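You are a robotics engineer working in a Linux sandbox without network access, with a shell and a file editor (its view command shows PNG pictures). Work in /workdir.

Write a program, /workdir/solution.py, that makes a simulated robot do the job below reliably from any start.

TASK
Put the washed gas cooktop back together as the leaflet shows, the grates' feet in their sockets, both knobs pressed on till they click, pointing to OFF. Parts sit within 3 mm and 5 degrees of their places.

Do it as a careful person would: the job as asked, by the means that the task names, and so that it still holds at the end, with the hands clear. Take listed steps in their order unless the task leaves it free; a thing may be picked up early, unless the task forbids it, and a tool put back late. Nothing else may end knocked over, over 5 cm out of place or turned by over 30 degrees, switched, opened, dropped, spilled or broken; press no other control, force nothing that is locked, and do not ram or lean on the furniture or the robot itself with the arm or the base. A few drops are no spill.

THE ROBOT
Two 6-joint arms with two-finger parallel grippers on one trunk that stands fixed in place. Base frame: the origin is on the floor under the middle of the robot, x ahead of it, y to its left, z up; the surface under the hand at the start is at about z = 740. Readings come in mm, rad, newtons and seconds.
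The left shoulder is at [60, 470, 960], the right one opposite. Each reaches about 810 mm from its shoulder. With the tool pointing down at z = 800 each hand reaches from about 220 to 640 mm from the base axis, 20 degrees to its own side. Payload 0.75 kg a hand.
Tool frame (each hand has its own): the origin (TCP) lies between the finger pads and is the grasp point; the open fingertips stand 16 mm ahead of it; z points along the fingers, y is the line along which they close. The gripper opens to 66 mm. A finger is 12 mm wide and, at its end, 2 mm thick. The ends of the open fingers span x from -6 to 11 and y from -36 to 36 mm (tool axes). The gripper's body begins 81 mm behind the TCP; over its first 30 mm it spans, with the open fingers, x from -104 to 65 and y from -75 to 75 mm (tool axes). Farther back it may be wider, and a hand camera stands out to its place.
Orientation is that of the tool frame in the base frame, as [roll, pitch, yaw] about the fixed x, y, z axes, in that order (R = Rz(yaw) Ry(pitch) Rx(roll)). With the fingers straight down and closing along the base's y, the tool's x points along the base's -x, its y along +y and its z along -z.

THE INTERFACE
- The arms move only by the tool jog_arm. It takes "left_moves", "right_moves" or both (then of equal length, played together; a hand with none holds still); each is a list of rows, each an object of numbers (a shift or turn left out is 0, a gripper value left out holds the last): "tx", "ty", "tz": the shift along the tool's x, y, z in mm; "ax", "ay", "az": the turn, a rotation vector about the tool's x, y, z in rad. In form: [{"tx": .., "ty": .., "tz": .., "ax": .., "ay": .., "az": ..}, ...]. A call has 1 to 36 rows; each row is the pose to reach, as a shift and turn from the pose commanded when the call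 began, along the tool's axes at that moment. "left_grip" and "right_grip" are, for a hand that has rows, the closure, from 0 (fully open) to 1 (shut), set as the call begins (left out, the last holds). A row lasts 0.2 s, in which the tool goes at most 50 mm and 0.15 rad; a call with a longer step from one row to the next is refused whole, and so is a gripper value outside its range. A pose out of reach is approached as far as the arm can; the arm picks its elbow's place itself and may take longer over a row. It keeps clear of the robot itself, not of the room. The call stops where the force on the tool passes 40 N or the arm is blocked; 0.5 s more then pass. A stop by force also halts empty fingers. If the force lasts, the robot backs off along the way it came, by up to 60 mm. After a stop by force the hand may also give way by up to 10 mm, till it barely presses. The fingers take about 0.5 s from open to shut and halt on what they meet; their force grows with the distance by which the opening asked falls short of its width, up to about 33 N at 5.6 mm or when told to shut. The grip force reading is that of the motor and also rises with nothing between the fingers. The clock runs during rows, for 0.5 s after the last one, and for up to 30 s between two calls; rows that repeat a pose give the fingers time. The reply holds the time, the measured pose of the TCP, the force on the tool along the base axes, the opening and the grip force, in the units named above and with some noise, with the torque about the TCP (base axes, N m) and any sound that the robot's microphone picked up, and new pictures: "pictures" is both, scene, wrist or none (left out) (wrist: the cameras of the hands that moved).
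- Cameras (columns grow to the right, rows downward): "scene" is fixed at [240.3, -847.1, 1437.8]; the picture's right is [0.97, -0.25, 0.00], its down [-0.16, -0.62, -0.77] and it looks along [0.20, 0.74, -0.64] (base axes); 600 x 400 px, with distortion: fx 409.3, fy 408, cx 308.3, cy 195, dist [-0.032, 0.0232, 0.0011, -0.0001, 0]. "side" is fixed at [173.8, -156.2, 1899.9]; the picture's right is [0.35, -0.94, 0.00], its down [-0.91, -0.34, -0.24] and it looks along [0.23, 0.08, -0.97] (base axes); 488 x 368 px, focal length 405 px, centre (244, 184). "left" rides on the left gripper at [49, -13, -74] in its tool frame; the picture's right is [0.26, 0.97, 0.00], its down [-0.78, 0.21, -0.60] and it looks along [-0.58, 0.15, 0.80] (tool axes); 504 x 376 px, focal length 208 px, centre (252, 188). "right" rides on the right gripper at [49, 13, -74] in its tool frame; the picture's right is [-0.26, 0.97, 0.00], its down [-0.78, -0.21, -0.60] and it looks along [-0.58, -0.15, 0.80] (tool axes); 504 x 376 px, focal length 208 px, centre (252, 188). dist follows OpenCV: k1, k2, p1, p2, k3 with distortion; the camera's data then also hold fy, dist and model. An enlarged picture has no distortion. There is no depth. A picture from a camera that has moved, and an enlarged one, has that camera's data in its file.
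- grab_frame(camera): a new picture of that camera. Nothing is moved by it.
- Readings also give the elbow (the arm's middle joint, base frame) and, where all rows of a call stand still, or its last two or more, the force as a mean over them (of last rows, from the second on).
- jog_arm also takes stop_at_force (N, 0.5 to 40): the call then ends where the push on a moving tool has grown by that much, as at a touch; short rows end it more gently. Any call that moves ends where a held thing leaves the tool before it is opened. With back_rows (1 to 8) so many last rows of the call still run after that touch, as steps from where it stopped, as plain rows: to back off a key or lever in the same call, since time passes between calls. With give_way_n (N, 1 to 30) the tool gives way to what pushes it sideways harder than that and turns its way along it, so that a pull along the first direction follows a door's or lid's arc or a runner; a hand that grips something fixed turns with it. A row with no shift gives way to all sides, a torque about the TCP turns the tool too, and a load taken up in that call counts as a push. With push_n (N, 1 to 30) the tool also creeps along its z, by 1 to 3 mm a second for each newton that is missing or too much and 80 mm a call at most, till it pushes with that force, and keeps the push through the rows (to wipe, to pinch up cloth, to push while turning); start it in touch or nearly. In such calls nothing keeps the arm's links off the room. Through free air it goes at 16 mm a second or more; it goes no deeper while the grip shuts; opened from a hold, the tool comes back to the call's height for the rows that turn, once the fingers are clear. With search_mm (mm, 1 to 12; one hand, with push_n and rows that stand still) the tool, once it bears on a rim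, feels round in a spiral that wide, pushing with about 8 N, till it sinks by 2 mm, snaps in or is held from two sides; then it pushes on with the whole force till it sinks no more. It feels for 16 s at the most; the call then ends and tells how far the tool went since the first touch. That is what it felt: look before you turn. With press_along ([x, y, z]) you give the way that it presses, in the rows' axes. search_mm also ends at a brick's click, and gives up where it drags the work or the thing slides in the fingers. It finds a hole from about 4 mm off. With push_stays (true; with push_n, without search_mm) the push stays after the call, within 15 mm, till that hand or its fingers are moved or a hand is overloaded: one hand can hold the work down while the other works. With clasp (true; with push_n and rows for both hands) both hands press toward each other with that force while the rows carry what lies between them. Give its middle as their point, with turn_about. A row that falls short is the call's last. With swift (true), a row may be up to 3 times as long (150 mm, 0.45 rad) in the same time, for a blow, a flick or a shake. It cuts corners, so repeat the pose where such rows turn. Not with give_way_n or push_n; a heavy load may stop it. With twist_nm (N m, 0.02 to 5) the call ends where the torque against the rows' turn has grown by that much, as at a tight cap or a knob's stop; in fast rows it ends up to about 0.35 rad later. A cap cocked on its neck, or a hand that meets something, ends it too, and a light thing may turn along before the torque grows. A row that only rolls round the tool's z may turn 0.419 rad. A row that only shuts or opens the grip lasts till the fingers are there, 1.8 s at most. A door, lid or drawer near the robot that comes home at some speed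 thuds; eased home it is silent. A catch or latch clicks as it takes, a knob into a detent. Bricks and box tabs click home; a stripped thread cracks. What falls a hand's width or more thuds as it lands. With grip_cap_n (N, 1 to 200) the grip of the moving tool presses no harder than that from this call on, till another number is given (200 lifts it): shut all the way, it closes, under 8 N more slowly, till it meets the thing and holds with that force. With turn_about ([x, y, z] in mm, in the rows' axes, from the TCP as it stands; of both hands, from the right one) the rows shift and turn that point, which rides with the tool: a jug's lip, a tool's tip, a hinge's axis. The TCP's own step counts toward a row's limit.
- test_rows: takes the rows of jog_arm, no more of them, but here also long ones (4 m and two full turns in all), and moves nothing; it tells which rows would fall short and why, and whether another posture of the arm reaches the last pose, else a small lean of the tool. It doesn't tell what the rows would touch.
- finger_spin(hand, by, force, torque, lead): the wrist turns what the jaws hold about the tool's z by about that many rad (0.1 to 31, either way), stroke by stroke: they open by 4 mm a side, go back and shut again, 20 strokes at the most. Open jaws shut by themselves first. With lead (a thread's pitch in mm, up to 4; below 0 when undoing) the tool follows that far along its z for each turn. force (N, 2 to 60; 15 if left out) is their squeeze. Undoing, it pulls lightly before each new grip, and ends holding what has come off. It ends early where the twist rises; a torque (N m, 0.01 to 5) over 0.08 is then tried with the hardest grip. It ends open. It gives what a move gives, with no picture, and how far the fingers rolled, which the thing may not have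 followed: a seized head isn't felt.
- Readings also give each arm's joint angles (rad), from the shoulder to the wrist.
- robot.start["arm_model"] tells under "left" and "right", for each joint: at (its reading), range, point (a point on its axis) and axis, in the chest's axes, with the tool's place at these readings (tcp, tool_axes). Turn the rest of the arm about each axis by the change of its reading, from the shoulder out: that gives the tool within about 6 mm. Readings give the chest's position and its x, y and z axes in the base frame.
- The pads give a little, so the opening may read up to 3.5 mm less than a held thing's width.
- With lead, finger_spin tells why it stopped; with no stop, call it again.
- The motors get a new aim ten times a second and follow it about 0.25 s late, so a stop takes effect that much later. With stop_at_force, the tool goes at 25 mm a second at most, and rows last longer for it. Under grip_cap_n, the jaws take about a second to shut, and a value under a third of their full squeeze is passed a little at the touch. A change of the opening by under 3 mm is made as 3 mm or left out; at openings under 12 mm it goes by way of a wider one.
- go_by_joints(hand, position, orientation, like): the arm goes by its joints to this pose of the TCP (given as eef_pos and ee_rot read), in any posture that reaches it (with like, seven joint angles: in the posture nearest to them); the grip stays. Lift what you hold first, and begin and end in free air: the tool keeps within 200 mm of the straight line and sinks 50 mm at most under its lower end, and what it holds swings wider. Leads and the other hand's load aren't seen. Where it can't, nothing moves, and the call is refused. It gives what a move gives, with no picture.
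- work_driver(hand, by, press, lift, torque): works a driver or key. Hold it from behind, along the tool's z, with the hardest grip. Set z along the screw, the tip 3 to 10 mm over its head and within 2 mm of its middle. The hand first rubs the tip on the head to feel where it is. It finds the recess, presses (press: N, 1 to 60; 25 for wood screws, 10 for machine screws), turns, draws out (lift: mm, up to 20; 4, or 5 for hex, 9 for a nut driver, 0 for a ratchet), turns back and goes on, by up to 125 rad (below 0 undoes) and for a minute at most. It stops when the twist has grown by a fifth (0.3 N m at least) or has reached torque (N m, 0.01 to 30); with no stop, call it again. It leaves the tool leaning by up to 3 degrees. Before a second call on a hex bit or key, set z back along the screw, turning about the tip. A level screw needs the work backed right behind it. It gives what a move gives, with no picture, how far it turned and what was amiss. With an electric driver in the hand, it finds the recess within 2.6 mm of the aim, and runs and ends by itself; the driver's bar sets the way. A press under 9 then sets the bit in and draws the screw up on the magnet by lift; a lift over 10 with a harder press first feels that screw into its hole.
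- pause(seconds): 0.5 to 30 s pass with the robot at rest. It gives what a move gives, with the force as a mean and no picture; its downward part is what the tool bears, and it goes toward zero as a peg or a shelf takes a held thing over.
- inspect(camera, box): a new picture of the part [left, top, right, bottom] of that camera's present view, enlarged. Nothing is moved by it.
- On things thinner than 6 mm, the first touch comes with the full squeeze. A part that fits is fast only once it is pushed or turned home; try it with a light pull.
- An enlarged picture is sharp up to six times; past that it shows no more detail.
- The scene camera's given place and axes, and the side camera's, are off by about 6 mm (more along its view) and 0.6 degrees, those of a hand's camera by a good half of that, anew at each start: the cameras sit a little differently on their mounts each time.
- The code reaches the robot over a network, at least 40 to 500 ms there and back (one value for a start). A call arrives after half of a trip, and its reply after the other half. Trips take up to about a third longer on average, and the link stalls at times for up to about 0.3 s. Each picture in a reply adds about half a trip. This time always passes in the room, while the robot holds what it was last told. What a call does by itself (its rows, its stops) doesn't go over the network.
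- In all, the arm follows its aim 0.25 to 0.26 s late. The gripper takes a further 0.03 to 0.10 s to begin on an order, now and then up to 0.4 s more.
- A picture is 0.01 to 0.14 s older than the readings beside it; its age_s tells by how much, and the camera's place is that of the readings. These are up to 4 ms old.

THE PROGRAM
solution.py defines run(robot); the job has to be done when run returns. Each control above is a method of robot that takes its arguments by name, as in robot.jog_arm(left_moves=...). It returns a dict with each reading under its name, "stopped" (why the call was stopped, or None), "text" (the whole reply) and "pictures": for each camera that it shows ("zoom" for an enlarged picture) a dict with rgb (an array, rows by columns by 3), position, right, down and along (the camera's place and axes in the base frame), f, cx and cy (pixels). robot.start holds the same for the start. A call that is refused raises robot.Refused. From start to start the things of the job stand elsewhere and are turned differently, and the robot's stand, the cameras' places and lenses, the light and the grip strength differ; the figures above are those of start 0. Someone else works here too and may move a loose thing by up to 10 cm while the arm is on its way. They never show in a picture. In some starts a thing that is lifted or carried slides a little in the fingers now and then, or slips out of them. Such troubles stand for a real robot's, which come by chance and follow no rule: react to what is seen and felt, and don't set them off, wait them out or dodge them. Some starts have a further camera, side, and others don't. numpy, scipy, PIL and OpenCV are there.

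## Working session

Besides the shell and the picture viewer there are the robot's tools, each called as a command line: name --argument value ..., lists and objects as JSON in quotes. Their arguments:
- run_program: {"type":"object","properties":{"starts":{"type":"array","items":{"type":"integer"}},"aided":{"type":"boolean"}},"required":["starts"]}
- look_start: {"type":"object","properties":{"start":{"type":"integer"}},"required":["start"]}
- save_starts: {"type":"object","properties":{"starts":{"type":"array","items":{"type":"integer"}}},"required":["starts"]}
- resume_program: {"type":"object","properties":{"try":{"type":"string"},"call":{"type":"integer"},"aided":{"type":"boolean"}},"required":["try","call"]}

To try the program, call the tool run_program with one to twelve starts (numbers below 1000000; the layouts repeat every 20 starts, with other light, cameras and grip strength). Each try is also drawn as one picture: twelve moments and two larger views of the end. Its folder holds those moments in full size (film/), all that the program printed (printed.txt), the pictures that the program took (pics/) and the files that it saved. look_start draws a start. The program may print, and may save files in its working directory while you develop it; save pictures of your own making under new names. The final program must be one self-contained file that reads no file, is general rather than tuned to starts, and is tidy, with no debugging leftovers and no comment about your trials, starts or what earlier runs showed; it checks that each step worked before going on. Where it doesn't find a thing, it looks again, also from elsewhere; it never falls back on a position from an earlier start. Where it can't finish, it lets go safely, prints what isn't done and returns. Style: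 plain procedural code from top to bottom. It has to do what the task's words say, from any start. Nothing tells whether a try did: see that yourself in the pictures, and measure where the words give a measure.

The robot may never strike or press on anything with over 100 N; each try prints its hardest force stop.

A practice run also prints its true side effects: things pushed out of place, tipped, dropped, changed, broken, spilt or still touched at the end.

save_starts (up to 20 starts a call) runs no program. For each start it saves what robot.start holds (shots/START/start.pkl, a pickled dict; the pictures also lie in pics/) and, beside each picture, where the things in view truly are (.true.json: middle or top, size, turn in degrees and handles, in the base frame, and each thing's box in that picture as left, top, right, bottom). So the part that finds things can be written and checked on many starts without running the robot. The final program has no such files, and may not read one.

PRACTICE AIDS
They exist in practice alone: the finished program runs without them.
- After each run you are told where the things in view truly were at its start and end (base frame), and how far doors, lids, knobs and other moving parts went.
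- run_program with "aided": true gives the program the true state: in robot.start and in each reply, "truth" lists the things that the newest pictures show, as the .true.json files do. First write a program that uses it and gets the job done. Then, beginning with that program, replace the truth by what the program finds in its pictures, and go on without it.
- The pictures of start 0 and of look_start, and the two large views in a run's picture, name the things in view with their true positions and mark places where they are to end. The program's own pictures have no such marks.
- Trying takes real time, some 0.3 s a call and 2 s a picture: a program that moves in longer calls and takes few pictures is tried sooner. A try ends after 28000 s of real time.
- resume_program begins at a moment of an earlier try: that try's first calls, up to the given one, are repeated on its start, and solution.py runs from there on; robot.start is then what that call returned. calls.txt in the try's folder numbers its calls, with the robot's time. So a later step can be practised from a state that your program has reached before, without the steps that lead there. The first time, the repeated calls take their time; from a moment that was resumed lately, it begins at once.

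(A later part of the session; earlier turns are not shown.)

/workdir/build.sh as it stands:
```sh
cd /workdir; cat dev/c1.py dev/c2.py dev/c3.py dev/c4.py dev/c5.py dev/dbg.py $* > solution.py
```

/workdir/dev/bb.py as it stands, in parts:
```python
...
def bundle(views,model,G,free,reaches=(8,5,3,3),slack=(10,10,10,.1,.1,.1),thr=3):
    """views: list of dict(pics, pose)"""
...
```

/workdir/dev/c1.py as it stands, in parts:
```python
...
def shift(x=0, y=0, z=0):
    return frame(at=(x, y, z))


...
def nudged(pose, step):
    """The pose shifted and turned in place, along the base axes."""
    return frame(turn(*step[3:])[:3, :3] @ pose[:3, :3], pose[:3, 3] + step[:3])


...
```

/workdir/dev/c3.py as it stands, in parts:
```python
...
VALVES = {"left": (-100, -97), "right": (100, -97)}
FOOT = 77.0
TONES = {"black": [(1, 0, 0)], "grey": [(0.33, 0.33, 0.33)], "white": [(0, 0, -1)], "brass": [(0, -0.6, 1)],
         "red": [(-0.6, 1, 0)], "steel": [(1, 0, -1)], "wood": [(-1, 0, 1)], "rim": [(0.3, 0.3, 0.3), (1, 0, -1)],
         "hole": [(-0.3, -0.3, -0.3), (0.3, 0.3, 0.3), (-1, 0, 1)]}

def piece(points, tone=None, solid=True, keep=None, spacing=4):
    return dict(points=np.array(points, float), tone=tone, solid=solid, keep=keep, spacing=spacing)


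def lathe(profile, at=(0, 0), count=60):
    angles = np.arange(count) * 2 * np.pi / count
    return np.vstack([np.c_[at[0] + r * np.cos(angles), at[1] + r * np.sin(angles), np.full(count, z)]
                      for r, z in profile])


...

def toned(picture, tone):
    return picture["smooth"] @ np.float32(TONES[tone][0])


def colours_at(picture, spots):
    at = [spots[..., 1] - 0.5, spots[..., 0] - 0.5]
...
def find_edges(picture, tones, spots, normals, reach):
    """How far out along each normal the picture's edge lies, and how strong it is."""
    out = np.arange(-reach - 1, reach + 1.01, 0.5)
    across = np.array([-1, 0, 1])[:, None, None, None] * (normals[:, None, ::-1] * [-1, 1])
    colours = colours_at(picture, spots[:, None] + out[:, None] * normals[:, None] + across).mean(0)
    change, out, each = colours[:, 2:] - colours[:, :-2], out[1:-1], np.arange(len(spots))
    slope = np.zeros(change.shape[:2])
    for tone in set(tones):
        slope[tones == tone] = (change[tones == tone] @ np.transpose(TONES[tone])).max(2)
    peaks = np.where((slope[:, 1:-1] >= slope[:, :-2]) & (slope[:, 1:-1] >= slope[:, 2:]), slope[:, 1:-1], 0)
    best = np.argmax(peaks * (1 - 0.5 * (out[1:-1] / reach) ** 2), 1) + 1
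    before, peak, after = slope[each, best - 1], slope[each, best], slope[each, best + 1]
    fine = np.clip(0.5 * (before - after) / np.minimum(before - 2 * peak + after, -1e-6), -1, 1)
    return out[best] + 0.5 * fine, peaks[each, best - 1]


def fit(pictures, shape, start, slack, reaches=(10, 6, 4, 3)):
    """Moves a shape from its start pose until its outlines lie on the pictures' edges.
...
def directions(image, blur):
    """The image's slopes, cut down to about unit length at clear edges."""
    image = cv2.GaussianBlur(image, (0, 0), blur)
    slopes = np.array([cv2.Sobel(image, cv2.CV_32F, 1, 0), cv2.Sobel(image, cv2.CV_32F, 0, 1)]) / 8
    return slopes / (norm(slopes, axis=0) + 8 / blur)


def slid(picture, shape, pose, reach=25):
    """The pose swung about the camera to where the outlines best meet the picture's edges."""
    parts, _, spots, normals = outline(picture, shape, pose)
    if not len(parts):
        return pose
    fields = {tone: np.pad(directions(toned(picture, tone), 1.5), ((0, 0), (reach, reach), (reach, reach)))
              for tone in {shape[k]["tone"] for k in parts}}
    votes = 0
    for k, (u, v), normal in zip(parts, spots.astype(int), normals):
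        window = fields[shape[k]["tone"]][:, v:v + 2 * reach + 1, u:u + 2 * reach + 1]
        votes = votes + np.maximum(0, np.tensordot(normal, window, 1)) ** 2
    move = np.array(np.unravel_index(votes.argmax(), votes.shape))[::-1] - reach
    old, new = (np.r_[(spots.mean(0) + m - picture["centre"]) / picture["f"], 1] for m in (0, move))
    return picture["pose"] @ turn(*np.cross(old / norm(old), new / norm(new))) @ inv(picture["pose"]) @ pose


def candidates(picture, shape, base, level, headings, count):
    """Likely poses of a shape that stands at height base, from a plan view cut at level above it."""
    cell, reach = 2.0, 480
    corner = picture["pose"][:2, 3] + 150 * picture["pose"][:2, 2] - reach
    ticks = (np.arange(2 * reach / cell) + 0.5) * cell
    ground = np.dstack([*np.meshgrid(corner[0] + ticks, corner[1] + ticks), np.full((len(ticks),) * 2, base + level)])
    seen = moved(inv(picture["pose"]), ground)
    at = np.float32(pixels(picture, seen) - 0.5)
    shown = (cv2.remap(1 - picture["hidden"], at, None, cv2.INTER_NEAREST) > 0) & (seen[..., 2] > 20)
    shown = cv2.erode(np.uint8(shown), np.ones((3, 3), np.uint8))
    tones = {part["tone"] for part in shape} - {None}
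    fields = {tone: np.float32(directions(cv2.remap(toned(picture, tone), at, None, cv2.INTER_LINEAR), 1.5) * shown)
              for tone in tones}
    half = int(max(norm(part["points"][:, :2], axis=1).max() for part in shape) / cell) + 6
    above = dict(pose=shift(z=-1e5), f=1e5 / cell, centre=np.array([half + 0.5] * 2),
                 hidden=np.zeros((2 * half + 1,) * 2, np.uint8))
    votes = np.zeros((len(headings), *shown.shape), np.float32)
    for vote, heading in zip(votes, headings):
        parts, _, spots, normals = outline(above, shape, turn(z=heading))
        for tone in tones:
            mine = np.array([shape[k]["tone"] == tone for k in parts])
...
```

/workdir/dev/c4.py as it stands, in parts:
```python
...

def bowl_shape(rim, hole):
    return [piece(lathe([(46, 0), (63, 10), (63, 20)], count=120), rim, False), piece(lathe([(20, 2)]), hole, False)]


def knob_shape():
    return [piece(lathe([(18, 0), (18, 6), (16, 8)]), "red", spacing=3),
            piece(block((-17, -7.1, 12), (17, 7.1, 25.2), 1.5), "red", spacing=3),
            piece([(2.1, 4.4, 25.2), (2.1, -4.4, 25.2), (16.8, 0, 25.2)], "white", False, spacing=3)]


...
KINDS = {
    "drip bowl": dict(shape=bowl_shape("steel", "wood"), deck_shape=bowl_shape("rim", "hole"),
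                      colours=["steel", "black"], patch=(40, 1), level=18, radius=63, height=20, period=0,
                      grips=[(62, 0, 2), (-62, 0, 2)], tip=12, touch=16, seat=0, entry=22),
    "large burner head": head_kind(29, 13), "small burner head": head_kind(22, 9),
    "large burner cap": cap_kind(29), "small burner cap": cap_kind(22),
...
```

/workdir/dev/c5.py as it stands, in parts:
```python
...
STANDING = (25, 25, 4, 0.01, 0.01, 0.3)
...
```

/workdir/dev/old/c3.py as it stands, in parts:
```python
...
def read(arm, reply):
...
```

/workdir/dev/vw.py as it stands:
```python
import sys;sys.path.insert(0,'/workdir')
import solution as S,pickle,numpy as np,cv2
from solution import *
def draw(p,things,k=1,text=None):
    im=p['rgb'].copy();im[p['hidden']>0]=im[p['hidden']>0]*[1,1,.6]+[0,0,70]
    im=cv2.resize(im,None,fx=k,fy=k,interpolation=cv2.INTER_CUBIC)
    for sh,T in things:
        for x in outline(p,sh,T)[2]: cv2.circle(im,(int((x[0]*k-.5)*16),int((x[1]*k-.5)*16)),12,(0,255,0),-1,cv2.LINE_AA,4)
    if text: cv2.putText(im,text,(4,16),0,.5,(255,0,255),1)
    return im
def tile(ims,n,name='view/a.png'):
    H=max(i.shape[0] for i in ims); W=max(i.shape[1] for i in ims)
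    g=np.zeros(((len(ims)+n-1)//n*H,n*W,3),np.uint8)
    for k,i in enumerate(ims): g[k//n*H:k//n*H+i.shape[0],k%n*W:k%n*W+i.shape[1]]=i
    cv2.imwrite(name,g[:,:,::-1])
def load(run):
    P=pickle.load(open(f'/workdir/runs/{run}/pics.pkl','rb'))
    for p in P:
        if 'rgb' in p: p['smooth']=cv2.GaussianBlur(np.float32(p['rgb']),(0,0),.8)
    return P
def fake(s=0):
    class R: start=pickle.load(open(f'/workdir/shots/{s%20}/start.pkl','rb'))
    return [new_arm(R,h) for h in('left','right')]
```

run_program --starts '[0,1,9]' --aided true

```text
start 0: the program ran to its end; ended at 265 s after 131 calls; force stops 0; side effects: none; picture: runs/017_start0/film.png
truly, at the start (base frame, mm): gas cooktop middle [512.0, -2.0, 782.0], turned -89.0 degrees; drip bowl middle [353.0, 293.0, 750.0], turned 105.0 degrees; large burner head middle [318.0, -143.0, 753.0], turned 168.0 degrees; large burner cap middle [293.0, 59.0, 747.0], turned 57.0 degrees; pan grate middle [652.0, 339.0, 768.0], turned 66.0 degrees; drip bowl middle [374.0, -361.0, 750.0], turned -105.0 degrees; small burner head middle [328.0, 161.0, 753.0], turned -77.0 degrees; small burner cap middle [249.0, -58.0, 747.0], turned 134.0 degrees; pan grate middle [615.0, -345.0, 768.0], turned 165.0 degrees; burner knob middle [520.0, 501.0, 753.0], turned 80.0 degrees; burner knob middle [420.0, -483.0, 753.0], turned 20.0 degrees
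truly, at the end (base frame, mm): gas cooktop middle [512.0, -2.0, 782.0], turned -89.0 degrees; drip bowl middle [353.0, 293.0, 750.0], turned 105.0 degrees; large burner head middle [318.0, -143.0, 753.0], turned 168.0 degrees; large burner cap middle [293.0, 59.0, 747.0], turned 57.0 degrees; pan grate middle [652.0, 339.0, 768.0], turned 66.0 degrees; drip bowl middle [374.0, -361.0, 750.0], turned -105.0 degrees; small burner head middle [328.0, 161.0, 753.0], turned -77.0 degrees; small burner cap middle [249.0, -58.0, 747.0], turned 134.0 degrees; pan grate middle [615.0, -345.0, 768.0], turned 165.0 degrees; burner knob middle [520.0, 501.0, 753.0], turned 80.0 degrees; burner knob middle [420.0, -483.0, 753.0], turned 20.0 degrees
Trying again: the drip bowl is not where it was.
Trying again: the drip bowl is not where it was.
Trying again: the drip bowl is not where it was.
Trying again: the drip bowl is not where it was.
Trying again: the drip bowl is not where it was.
Trying again: the drip bowl is not where it was.
Trying again: the drip bowl is not where it was.
Trying again: the drip bowl is not where it was.
not done: [('drip bowl', 'left'), ('drip bowl', 'right'), ('large burner head', 'left'), ('small burner head', 'right'), ('large burner cap', 'left'), ('small burner cap', 'right'), ('pan grate', 'left'), ('pan grate', 'right'), ('burner knob', 'left'), ('burner knob', 'right')]

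start 1: the program ran to its end; ended at 1056 s after 503 calls; force stops 0; side effects: none; picture: runs/017_start1/film.png
truly, at the start (base frame, mm): gas cooktop middle [554.0, 149.0, 782.0], turned -90.0 degrees; drip bowl middle [350.0, 532.0, 750.0], turned -178.0 degrees; large burner head middle [355.0, -41.0, 753.0], turned 172.0 degrees; large burner cap middle [349.0, 193.0, 747.0], turned -116.0 degrees; pan grate middle [619.0, 475.0, 768.0], turned 9.0 degrees; drip bowl middle [436.0, -180.0, 750.0], turned -95.0 degrees; small burner head middle [380.0, 396.0, 753.0], turned 35.0 degrees; small burner cap middle [339.0, 95.0, 747.0], turned 91.0 degrees; pan grate middle [683.0, -177.0, 768.0], turned 102.0 degrees; burner knob middle [546.0, 650.0, 753.0], turned 162.0 degrees; burner knob middle [325.0, -327.0, 753.0], turned -45.0 degrees
truly, at the end (base frame, mm): gas cooktop middle [554.0, 149.0, 782.0], turned -90.0 degrees; drip bowl middle [572.0, 249.0, 812.0], turned 82.0 degrees; large burner head middle [571.0, 250.0, 825.0], turned -173.0 degrees; large burner cap middle [571.0, 249.0, 839.0], turned -147.0 degrees; pan grate middle [571.0, 250.0, 830.0], turned 0.0 degrees; drip bowl middle [573.0, 50.0, 812.0], turned 171.0 degrees; small burner head middle [573.0, 49.0, 825.0], turned 79.0 degrees; small burner cap middle [573.0, 49.0, 839.0], turned 47.0 degrees; pan grate middle [572.0, 48.0, 830.0], turned 91.0 degrees; burner knob middle [444.0, 248.0, 817.0], turned -89.0 degrees; burner knob middle [445.0, 48.0, 817.0], turned -89.0 degrees
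Trying again: the large burner cap is not where it was.
Trying again: the right arm was stopped on its way: stopped in row 5 (right hand): the arm was blocked; the commanded pose is now the measured one.
Trying again: the right arm was stopped on its way: stopped in row 6 (right hand): the arm was blocked; the commanded pose is now the measured one.
not done: []

start 9: the program ran to its end; ended at 494 s after 199 calls; force stops 0; side effects: none; picture: runs/017_start9/film.png
truly, at the start (base frame, mm): gas cooktop middle [569.0, 17.0, 782.0], turned -88.0 degrees; drip bowl middle [391.0, 311.0, 750.0], turned -94.0 degrees; large burner head middle [370.0, -160.0, 753.0], turned 27.0 degrees; large burner cap middle [344.0, 88.0, 747.0], turned -93.0 degrees; pan grate middle [630.0, 419.0, 768.0], turned 123.0 degrees; drip bowl middle [382.0, -306.0, 750.0], turned -103.0 degrees; small burner head middle [436.0, 429.0, 753.0], turned 22.0 degrees; small burner cap middle [374.0, -42.0, 747.0], turned 16.0 degrees; pan grate middle [595.0, -319.0, 768.0], turned -66.0 degrees; burner knob middle [364.0, 490.0, 753.0], turned 88.0 degrees; burner knob middle [354.0, -470.0, 753.0], turned -25.0 degrees
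truly, at the end (base frame, mm): gas cooktop middle [569.0, 17.0, 782.0], turned -88.0 degrees; drip bowl middle [583.0, 119.0, 812.0], turned -17.0 degrees; large burner head middle [370.0, -160.0, 753.0], turned 27.0 degrees; large burner cap middle [344.0, 88.0, 747.0], turned -93.0 degrees; pan grate middle [630.0, 419.0, 768.0], turned 123.0 degrees; drip bowl middle [591.0, -83.0, 812.0], turned -4.0 degrees; small burner head middle [436.0, 429.0, 753.0], turned 22.0 degrees; small burner cap middle [374.0, -42.0, 747.0], turned 16.0 degrees; pan grate middle [595.0, -319.0, 768.0], turned -66.0 degrees; burner knob middle [364.0, 490.0, 753.0], turned 88.0 degrees; burner knob middle [354.0, -470.0, 753.0], turned -25.0 degrees
Trying again: the drip bowl is not where it was.
Trying again: the drip bowl is not where it was.
Trying again: the drip bowl is not where it was.
The drip bowl is not to be seen.
not done: [('drip bowl', 'right'), ('large burner head', 'left'), ('small burner head', 'right'), ('large burner cap', 'left'), ('small burner cap', 'right'), ('pan grate', 'left'), ('pan grate', 'right'), ('burner knob', 'left'), ('burner knob', 'right')]
```

```bash
cd /workdir && head -52 runs/017_start0/trace.txt | cut -c1-130; echo; grep -v -E "rgb|seen" runs/017_start9/trace.txt | cut -c1-130 | head -80
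```

```text
calibrated 12 [-0.3  0.1 -0.2  2.2  0.6  2.3] [-0.1 -0.2  0.1  1.2 -0.8  1.8] [502.5   1. ] -89.38 2.05
    seen drip bowl 740.0 0.79 0.85 [353.4 295.2 742.6] 2.85
    seen large burner head 740.0 0.97 1.0 [ 320.9 -141.8  738.9] -3.08
      rgb 113.35 82.74 23.11
    seen small burner head 740.0 1.0 1.0 [330.4 163.6 739.8] -3.18
      rgb 101.35 73.48 22.84
    seen small burner head 802.0 1.0 1.0 [519.9 100.8 801.8] 9.71
      rgb 131.18 134.47 132.5
    seen large burner cap 740.0 1.0 1.0 [294.8  61.6 739.3] 0.29
      rgb 32.16 32.78 35.39
    seen small burner cap 740.0 0.95 0.76 [250.3 -55.7 740.3] 0.81
      rgb 36.6 37.1 40.52
    seen small burner cap 802.0 0.85 1.0 [531.4  99.4 801.9] -0.5
      rgb 112.6 115.41 113.33
    seen pan grate 740.0 1.0 0.9 [655.5 343.2 737.7] 66.56
      rgb 51.36 44.4 33.51
    seen pan grate 740.0 0.99 0.9 [657.8 344.5 735.6] 66.59
      rgb 51.87 44.88 33.34
    seen burner knob 802.0 0.63 1.0 [535.7 100.9 796.9] 105.99
    seen drip bowl 740.0 0.93 0.92 [351.4 297.7 740.6] 14.05
      rgb 93.95 94.12 89.88
    seen pan grate 740.0 1.0 0.94 [651.  343.6 737.5] 66.64
      rgb 48.64 43.39 34.0
    seen pan grate 740.0 0.69 0.51 [622.6 278.6 738.5] 67.84
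    seen pan grate 740.0 0.89 0.92 [647.3 343.8 741.9] 66.37
      rgb 52.72 45.68 34.97
    seen burner knob 740.0 0.62 1.0 [514.2 503.2 747.2] -179.64
    seen pan grate 740.0 1.0 1.0 [652.4 344.7 737.7] 66.65
      rgb 30.54 26.6 21.83
    seen burner knob 740.0 0.97 1.0 [519.3 507.8 739.2] 170.3
      rgb 97.28 40.23 37.9
    seen pan grate 740.0 0.99 0.7 [650.4 344.2 736.6] 66.7
      rgb 33.18 30.66 26.43
    seen burner knob 740.0 1.0 1.0 [517.9 506.6 739. ] 168.81
      rgb 91.49 23.11 20.59
    seen drip bowl 740.0 0.77 0.74 [ 374.6 -358.7  743.7] 1.94
    seen pan grate 740.0 1.0 0.75 [ 617.1 -342.6  739.8] 74.51
      rgb 53.53 47.29 40.27
    seen pan grate 740.0 1.0 0.76 [ 623.7 -345.8  733.9] 74.31
      rgb 50.2 42.21 35.27
    seen burner knob 740.0 1.0 0.73 [ 419.5 -475.   746.6] 112.64
      rgb 120.82 61.3 50.97
    seen burner knob 802.0 0.75 1.0 [ 538.7 -100.8  795.7] 34.17
    seen drip bowl 740.0 1.0 0.92 [ 377.2 -358.6  741. ] 0.58
      rgb 105.16 104.18 102.68
    seen burner knob 740.0 1.0 1.0 [ 423.8 -480.6  740.1] 108.27
      rgb 137.22 57.4 57.19
drip bowl left left 0.4 6.0 (62, 0, 2) True t 125.6
    look 0.87 [ 2.4 -1.7 -0.7] [-0.  0. -0.]
    look 0.6 [-0.3 -1.5 -3.1] [ 0.3 -0.   0. ]
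TROUBLE the drip bowl is not where it was
    seen drip bowl 740.0 0.94 0.9 [353.8 296.1 738.6] 4.81

calibrated 12 [ 0.2 -0.3 -0.   0.1  1.6  0.4] [ 0.3 -0.4  0.3  0.2 -0.3  2.8] [554.7  20. ] -87.23 2.32
drip bowl left left 0.85 10.0 (-62, 0, 2) True t 137.7
    look 0.82 [ 2.   0.4 -3.4] [-0.5  0.3 -0. ]
    look 0.5 [ 0.4 -0.4  0.3] [ 0.4  0.2 -0. ]
TROUBLE the drip bowl is not where it was
drip bowl left left 0.83 10.0 (-62, 0, 2) True t 162.8
    look 0.82 [ 0.9  0.1 -1.2] [-0.   0.3 -0. ]
    look 0.53 [0.2 0.1 0.3] [ 0.   0.1 -0. ]
TROUBLE the drip bowl is not where it was
drip bowl left left 0.85 10.0 (62, 0, 2) True t 181.5
    look 0.77 [ 0.8 -0.8  0.5] [ 0.1  0.6 -0. ]
    look 0.61 [ 0.1 -0.9 -2.6] [ 0.2 -0.3 -0. ]
    look 0.67 [ 0.5 -0.4  0.2] [ 0.4 -0.2 -0. ]
  grip [0.9 0.5 0.6] 5.2
    held 0.26 0.68 [ 2.1  2.2 -2.1] [ 1.7 -1.  -0.3] 5.2
    held 0.33 0.8 [ 0.2 -1.1  2.9] [-0.5  2.8  0.1] 1.9
    held 0.52 0.79 [0.  0.3 1. ] [-3.   0.2  0.7] 1.9
    top 0.0 0.0 5 [0. 0. 0.] [0. 0. 0.]
  at [-1.   3.3 87.7] [3.3 0.8 0.2] [-11.1   7.3  -2.6]
    held 0.84 0.81 1.9
    top 1.0 1.0 19 [ 0.5 -0.3  1. ] [0.1 0.  0. ]
  at [-0.3  2.3 36.6] [ 0.5  0.4 -0.2] [11.2 -7.6 -2.1]
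    held 0.79 0.83 1.9
    top 1.0 1.0 22 [-0.1  0.  -0.2] [-0. -0. -0.]
  at [ 0.   1.2 30.7] [0.1 0.2 0.2] [-6.1  3.1 -0.8]
    held 0.51 0.63 1.9
    top 1.0 1.0 34 [ 0.3 -0.2  0.6] [ 0.2 -0.   0.1]
  at [0.8 1.5 0.1] [ 0.2  0.1 -0. ] [-5.4  4.   2. ]
    top 1.0 1.0 37 [-0.3  0.  -0.2] [-0.3  0.   0.1]
  placed 0.9 [ 1.2  1.  -0.5] [-0.2  0.9 -0. ]
drip bowl right right 2.44 18.0 (62, 0, 2) True t 264.2
    look 0.87 [ 1.2  0.2 -1.7] [0.5 0.3 0. ]
    look 0.67 [0.1 0.3 0.2] [-0.   0.1  0. ]
    look 0.49 [-0.4 -0.   0.2] [0.2 0.2 0. ]
  grip [ 0.5  0.1 -0.3] 2.6
    held 0.23 0.58 [-3.6  2.4  1.8] [ 1.3 -0.2 -0.4] 2.6
    held 0.29 0.64 [-1.3 -1.7  1.2] [ 0.2  0.2 -0.1] 2.6
    held 0.64 0.68 2.6
    top 0.96 0.96 80 [-0.8  0.9  0.7] [-0.  0.  0.]
  at [ -0.   -2.1 109.8] [-1.1 -1.2  0. ] [3.  2.7 1.7]
    held 0.38 0.55 [-0.9  0.4 -0.3] [-1.2 -2.   0.3] 2.6
    top 0.94 0.91 44 [ 0.3 -0.1 -0.2] [ 0.1 -0.   0.1]
  at [-0.8 -1.1 48. ] [ 1.  -1.8 -0.5] [1.8 1.4 2.5]
    held 0.29 0.5 2.6
    top 0.92 0.83 36 [ 0.4 -0.2  0.1] [ 0.1 -0.1  0.1]
  at [ 0.8  0.8 30.7] [ 0.2 -0.4  0.1] [ 0.4 -0.4  1.1]
    held 0.08 0.45 2.6
    top 0.91 0.81 30 [ 0.1  0.3 -0.4] [ 0.1  0.2 -0.1]
  at [-0.7 -0.3 -0.4] [ 0.   0.1 -0.4] [-0.7 -1.   2. ]
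    top 0.89 0.95 40 [ 0.2 -0.2  0.3] [ 0.  -0.1  0. ]
  placed 0.8 [ 2.  -1.4 -2.3] [1.8 0.1 0. ]
drip bowl right right 1.28 26.0 (62, 0, 2) True t 350.1
    look 0.67 [ 3.9  0.9 -5.6] [ 0.3 -0.8  0. ]
    look 0.54 [-5.  -1.6  4.9] [-0.1 -0.2 -0. ]
TROUBLE the drip bowl is not where it was
```

```bash
cd /workdir && cat > dev/a5.py <<'E'
from bb import *
ims=[]
for r,idx in(('017_start0',(0,1)),('017_start9',(0,1,11,12)),('017_start1',(0,1))):
    K=[p for p in load(r) if p.get('name')=='drip bowl' and p['tag']=='look']
    for i in idx:
        if i<len(K): p=K[i];ims.append(draw(p,[(KINDS['drip bowl']['shape'],p['found'])],1.5)[:330])
tile(ims,2)
E
python3 dev/a5.py
```

```text
(no output)
```

View /workdir/view/a.png

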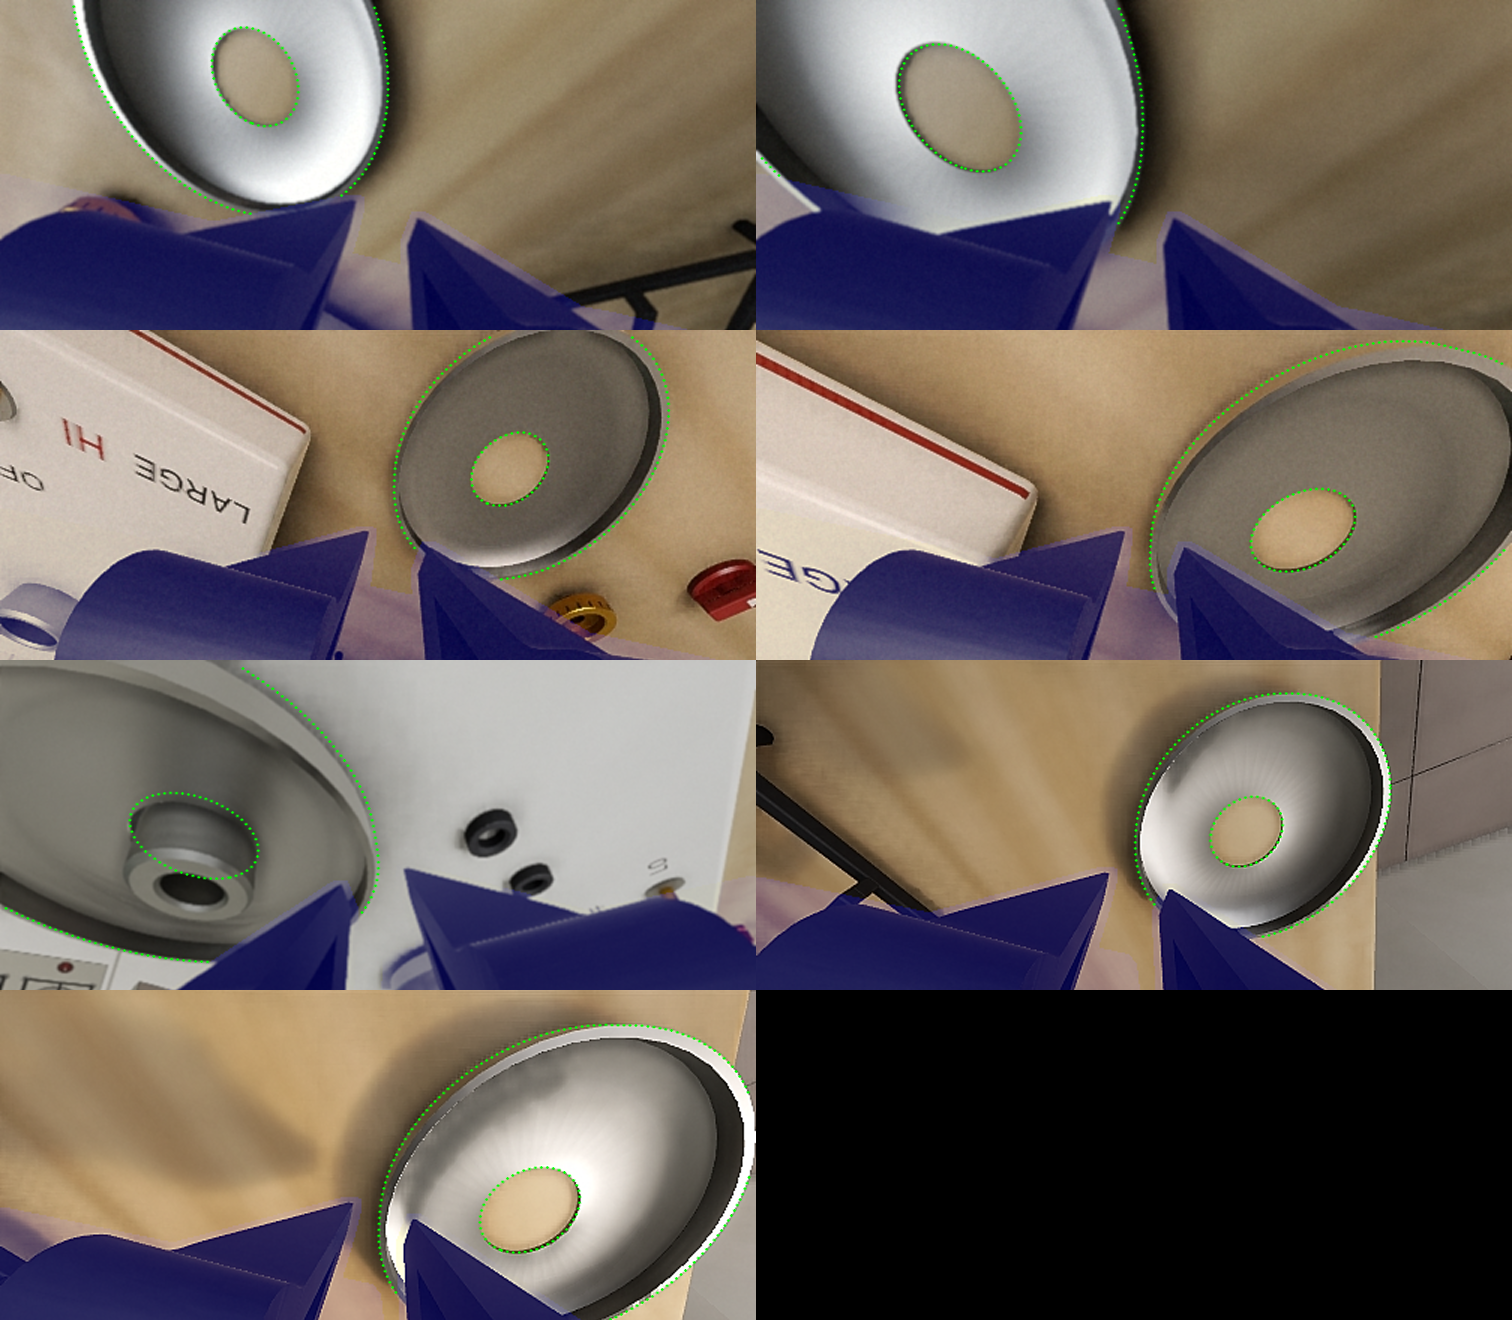

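```bash
cd /workdir && cat > dev/a6.py <<'E'
from bb import *
S.TONES['any']=[(1,0,-1),(-1,0,1),(.4,.4,.4),(-.4,-.4,-.4)]
P=sum((load(r) for r in('016_start0','017_start1','017_start9')),[])+load('017_start0')[:30]
def bowl(G): return [piece(lathe([(63,20)],count=120),'any',False),piece(lathe([(G['ri'],20)],count=120),'any',False),piece(lathe([(G['r'],G['h'])]),'any',False)]
P=[p for p in P if p.get('name')=='drip bowl' and p['tag'] in('look','held') and (p['found'][2,3]<790 or p['found'][2,3]>830)]
for ri in (58,59,60,61):
    G=dict(ri=ri,r=20,h=2.2);m=bowl(G)
    print(ri,np.mean([fit([p],m,p['found'],(3,3,3,.02,.02,.02),(5,3,3))[1] for p in P]))
G=dict(ri=59,r=20,h=2.2);V=[];m=bowl(G)
for p in P:
    pose,sc=fit([p],m,p['found'],(3,3,3,.02,.02,.02),(5,3,3))
    if sc>.6: V.append(dict(pics=[p],pose=pose,slack=(10,10,10,.01,.01,.1) if p['tag'] in('look','placed') else (10,10,10,.1,.1,.1)))
print(len(V),len(P))
G=bundle(V,bowl,G,['ri','r','h'],(3,3,2,2))
tile([draw(v['pics'][0],[(bowl(G),v['pose'])],1.5)[:330] for v in V[1::len(V)//8][:8]],2)
E
python3 dev/a6.py
```

```text
58 0.6180370245373067
59 0.6226887010763483
60 0.7068109409626264
61 0.6768626160633635
29 52
5624 0.164 0.96 {'ri': 60.44, 'r': 20.07, 'h': 2.62} [0.  0.  0.1]
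```

View /workdir/view/a.png

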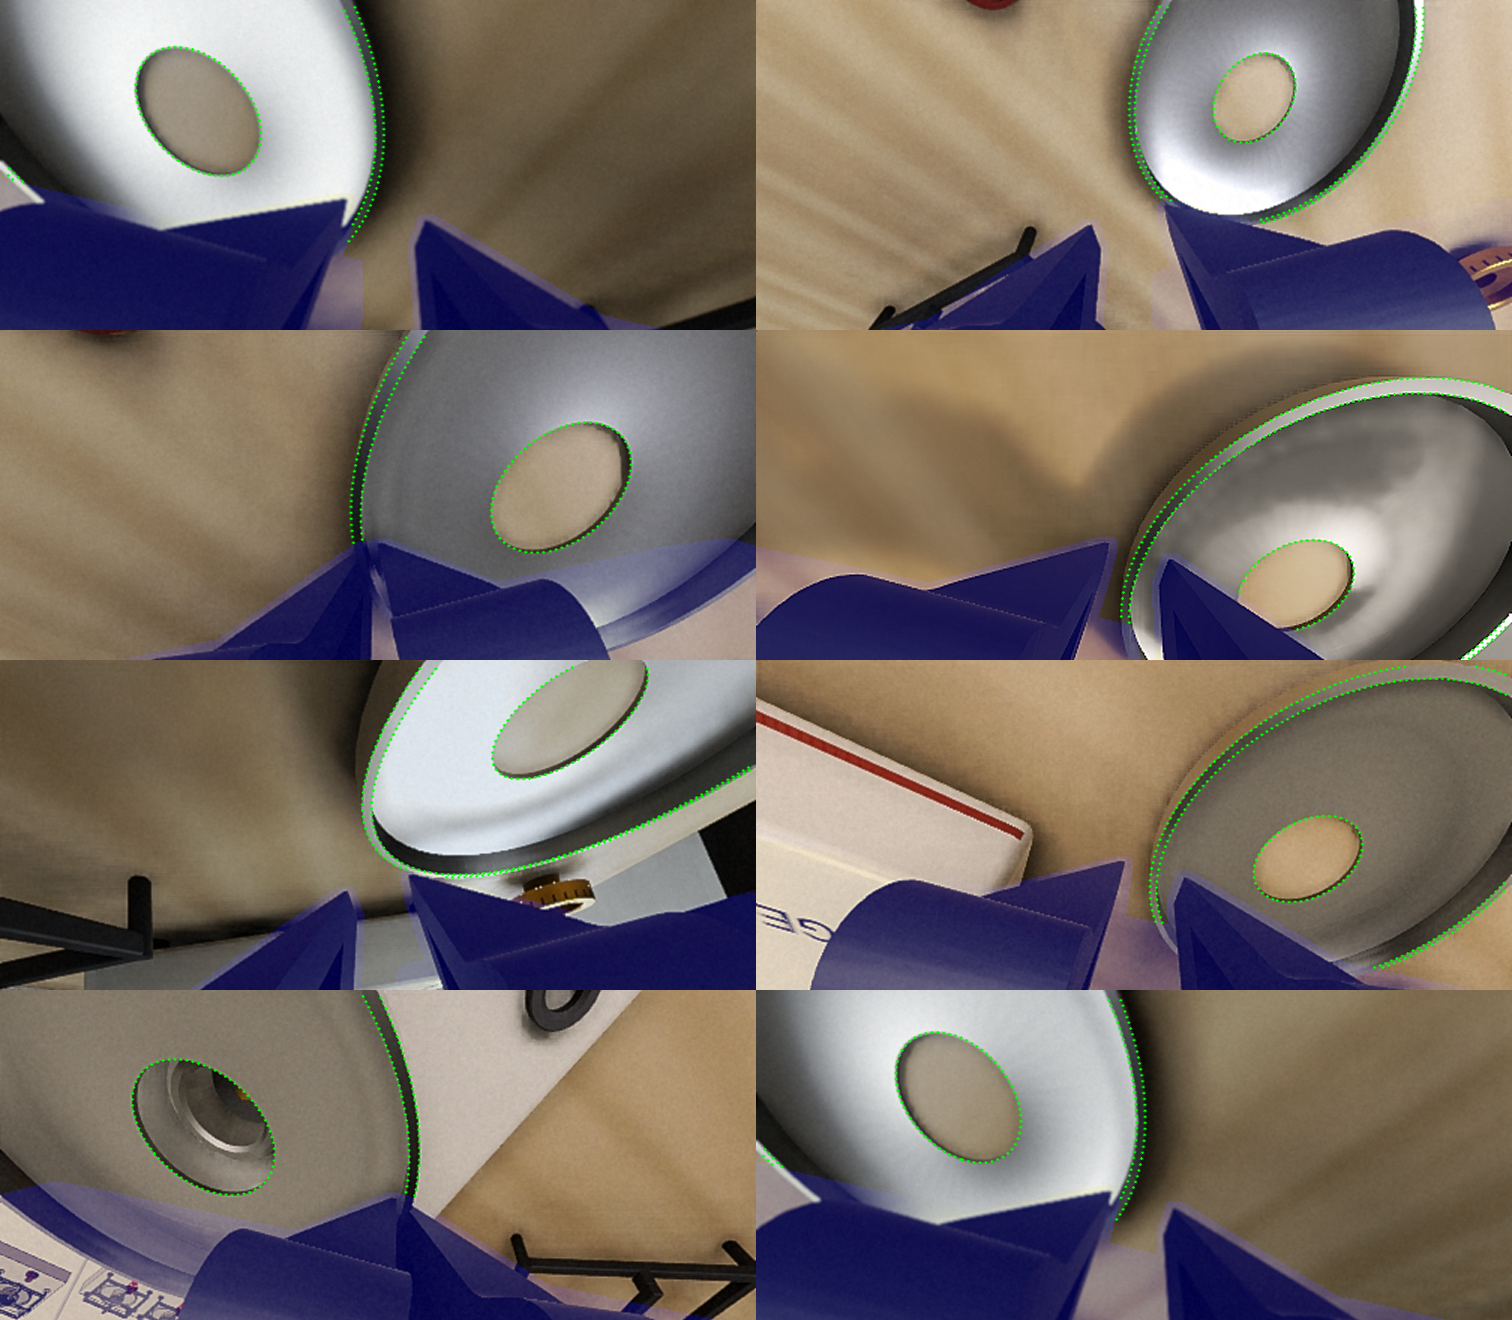

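```bash
cd /workdir && python3 - <<'E'
s=open('dev/c3.py').read()
a=s.index('TONES = {');b=s.index('def piece')
s=s[:a]+'''SHINY = [(0.4, 0.4, 0.4), (-0.4, -0.4, -0.4)]
TONES = {"black": [(1, 0, 0)], "grey": [(0.33, 0.33, 0.33)], "white": [(0, 0, -1)], "brass": [(0, -0.6, 1)],
         "red": [(-0.6, 1, 0)], "steel": [(1, 0, -1), *SHINY], "hole": [(-1, 0, 1), *SHINY]}


'''+s[b:]
s=s.replace('''def toned(picture, tone):
    return picture["smooth"] @ np.float32(TONES[tone][0])


''','')
s=s.replace('best = np.argmax(peaks * (1 - 0.5 * (out[1:-1] / reach) ** 2), 1) + 1','best = np.argmax(peaks / (abs(peaks) + SAT) * (1 - 0.5 * (out[1:-1] / reach) ** 2), 1) + 1')
s=s.replace('FOOT = 77.0','FOOT = 77.0\nSAT = 10')
a=s.index('    fields = {tone: np.pad');b=s.index('    move = np.array')
s=s[:a]+'''    margins = (0, 0), (0, 0), (reach, reach), (reach, reach)
    fields = {tone: np.pad([directions(picture["smooth"] @ np.float32(mix), 1.2) for mix in TONES[tone]], margins)
              for tone in {shape[k]["tone"] for k in parts}}
    votes = 0
    for k, (u, v), normal in zip(parts, spots.astype(int), normals):
        window = fields[shape[k]["tone"]][:, :, v:v + 2 * reach + 1, u:u + 2 * reach + 1]
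        votes = votes + np.maximum(0, np.tensordot(normal, window, (0, 1)).max(0)) ** 2
'''+s[b:]
s=s.replace('''    fields = {tone: np.float32(directions(cv2.remap(toned(picture, tone), at, None, cv2.INTER_LINEAR), 1.5) * shown)
              for tone in tones}''','''    plan = cv2.remap(picture["smooth"], at, None, cv2.INTER_LINEAR)
    fields = {tone: np.float32(directions(plan @ np.float32(TONES[tone][0]), 1.5) * shown) for tone in tones}''')
s=s.replace('''def candidates(''','''def best_of(fits):
    return max(fits, key=lambda found: found[1])


def refit(picture, shape, expected, slack, reach=25):
    """The best fit of a shape that may be some way off its expected pose, also nearer or farther."""
    middle = slid(picture, shape, expected, reach)
    ray = middle[:3, 3] - picture["pose"][:3, 3]
    fits = [fit([picture], shape, start, slack) for start in (expected, middle)]
    for share in (-0.03, 0, 0.03):
        start = slid(picture, shape, shift(*share * ray) @ middle, 5)
        fits.append(fit([picture], shape, start, slack, (3, 3, 2.5)))
    return best_of(fits)


def candidates(''')
open('dev/c3.py','w').write(s)
s=open('dev/c4.py').read()
a=s.index('def bowl_shape');b=s.index('def knob_shape')
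s=s[:a]+'''def bowl_shape():
    return [piece(lathe([(63, 20)], count=120), "steel", False), piece(lathe([(60.5, 20)], count=120), "steel", False),
            piece(lathe([(20, 2.5)]), "hole", False, spacing=2), piece(lathe([(46, 0), (63, 10), (63, 20)]), None, False)]


'''+s[b:]
s=s.replace('shape=bowl_shape("steel", "wood"), deck_shape=bowl_shape("rim", "hole"),\n                      ','shape=bowl_shape(), ').replace('grips=[(62, 0, 2), (-62, 0, 2)]','grips=[(61.7, 0, 2.5), (-61.7, 0, 2.5)]')
open('dev/c4.py','w').write(s)
E
sh build.sh
cat > dev/a6.py <<'E'
from bb import *
import time
P=sum((load(r) for r in('016_start0','017_start1','017_start9')),[])+load('017_start0')[:30]
rng=np.random.default_rng(0)
for sat in (1e4,10,4):
  S.SAT=sat
  for name in ('drip bowl','small burner head','small burner cap','burner knob','pan grate'):
    m=KINDS[name]['shape'];sc=[];dv=[];fs=[];t=time.time()
    for p in P:
        if p.get('name')==name and p['tag']=='look':
            R=[refit(p,m,nudged(p['found'],np.r_[rng.normal(0,2.5,3),0,0,rng.normal(0,.02)]),STANDING) for k in range(3)]
            sc.append(min(r[1] for r in R));dv.append(np.ptp([r[0][:3,3] for r in R],axis=0).max())
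            fs.append(refit(p,m,shift(45,-45)@p['found'],STANDING,8)[1])
    print(sat,name,len(sc),'score',np.sort(sc)[:5].round(2).tolist(),round(np.median(sc),2),'spread',np.sort(dv)[::-1][:5],'false',np.sort(fs)[::-1][:3].round(2).tolist(),round((time.time()-t)/len(sc)/4,2))
E
python3 dev/a6.py
```

```text
10000.0 drip bowl 32 score [0.4, 0.64, 0.65, 0.71, 0.74] 0.87 spread [6.6 5.7 3.1 0.9 0.8] false [0.38, 0.3, 0.23] 0.13
10000.0 small burner head 6 score [0.61, 0.81, 0.97, 0.97, 0.99] 0.97 spread [2.5 1.2 0.8 0.5 0.4] false [0.28, 0.23, 0.22] 0.04
10000.0 small burner cap 6 score [0.87, 0.91, 0.92, 0.95, 0.98] 0.94 spread [3.  1.  0.7 0.7 0.3] false [0.39, 0.3, 0.12] 0.04
10000.0 burner knob 15 score [0.78, 0.85, 0.86, 0.9, 0.94] 0.97 spread [1.3 0.7 0.5 0.5 0.4] false [0.0, 0.0, 0.0] 0.05
10000.0 pan grate 18 score [0.27, 0.37, 0.92, 0.92, 0.96] 0.99 spread [8.4 4.4 0.1 0.1 0. ] false [0.21, 0.2, 0.17] 0.15
10 drip bowl 32 score [0.37, 0.64, 0.75, 0.75, 0.75] 0.94 spread [5.1 3.9 3.4 1.7 0.9] false [0.38, 0.3, 0.23] 0.13
10 small burner head 6 score [0.74, 0.84, 0.95, 0.96, 0.97] 0.96 spread [1.8 1.5 0.8 0.6 0.4] false [0.29, 0.22, 0.21] 0.05
10 small burner cap 6 score [0.87, 0.91, 0.92, 0.95, 0.96] 0.94 spread [1.4 1.  0.5 0.3 0.3] false [0.39, 0.3, 0.12] 0.04
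10 burner knob 15 score [0.87, 0.88, 0.89, 0.91, 0.93] 0.97 spread [1.3 1.  0.6 0.5 0.5] false [0.0, 0.0, 0.0] 0.05
10 pan grate 18 score [0.25, 0.33, 0.92, 0.93, 0.96] 0.99 spread [11.3  8.5  0.2  0.2  0.1] false [0.21, 0.2, 0.17] 0.15
4 drip bowl 32 score [0.41, 0.52, 0.67, 0.7, 0.71] 0.93 spread [7.7 6.  2.9 2.8 2.7] false [0.41, 0.3, 0.23] 0.13
4 small burner head 6 score [0.73, 0.86, 0.97, 0.97, 0.99] 0.97 spread [0.9 0.9 0.3 0.2 0. ] false [0.29, 0.22, 0.21] 0.04
4 small burner cap 6 score [0.86, 0.91, 0.92, 0.94, 0.97] 0.93 spread [1.6 1.5 1.  0.7 0.1] false [0.39, 0.3, 0.12] 0.04
4 burner knob 15 score [0.87, 0.9, 0.94, 0.95, 0.97] 0.98 spread [2.  0.8 0.8 0.4 0.4] false [0.0, 0.0, 0.0] 0.05
4 pan grate 18 score [0.34, 0.35, 0.92, 0.93, 0.96] 0.99 spread [10.6  3.8  0.1  0.1  0.1] false [0.22, 0.2, 0.18] 0.14
```

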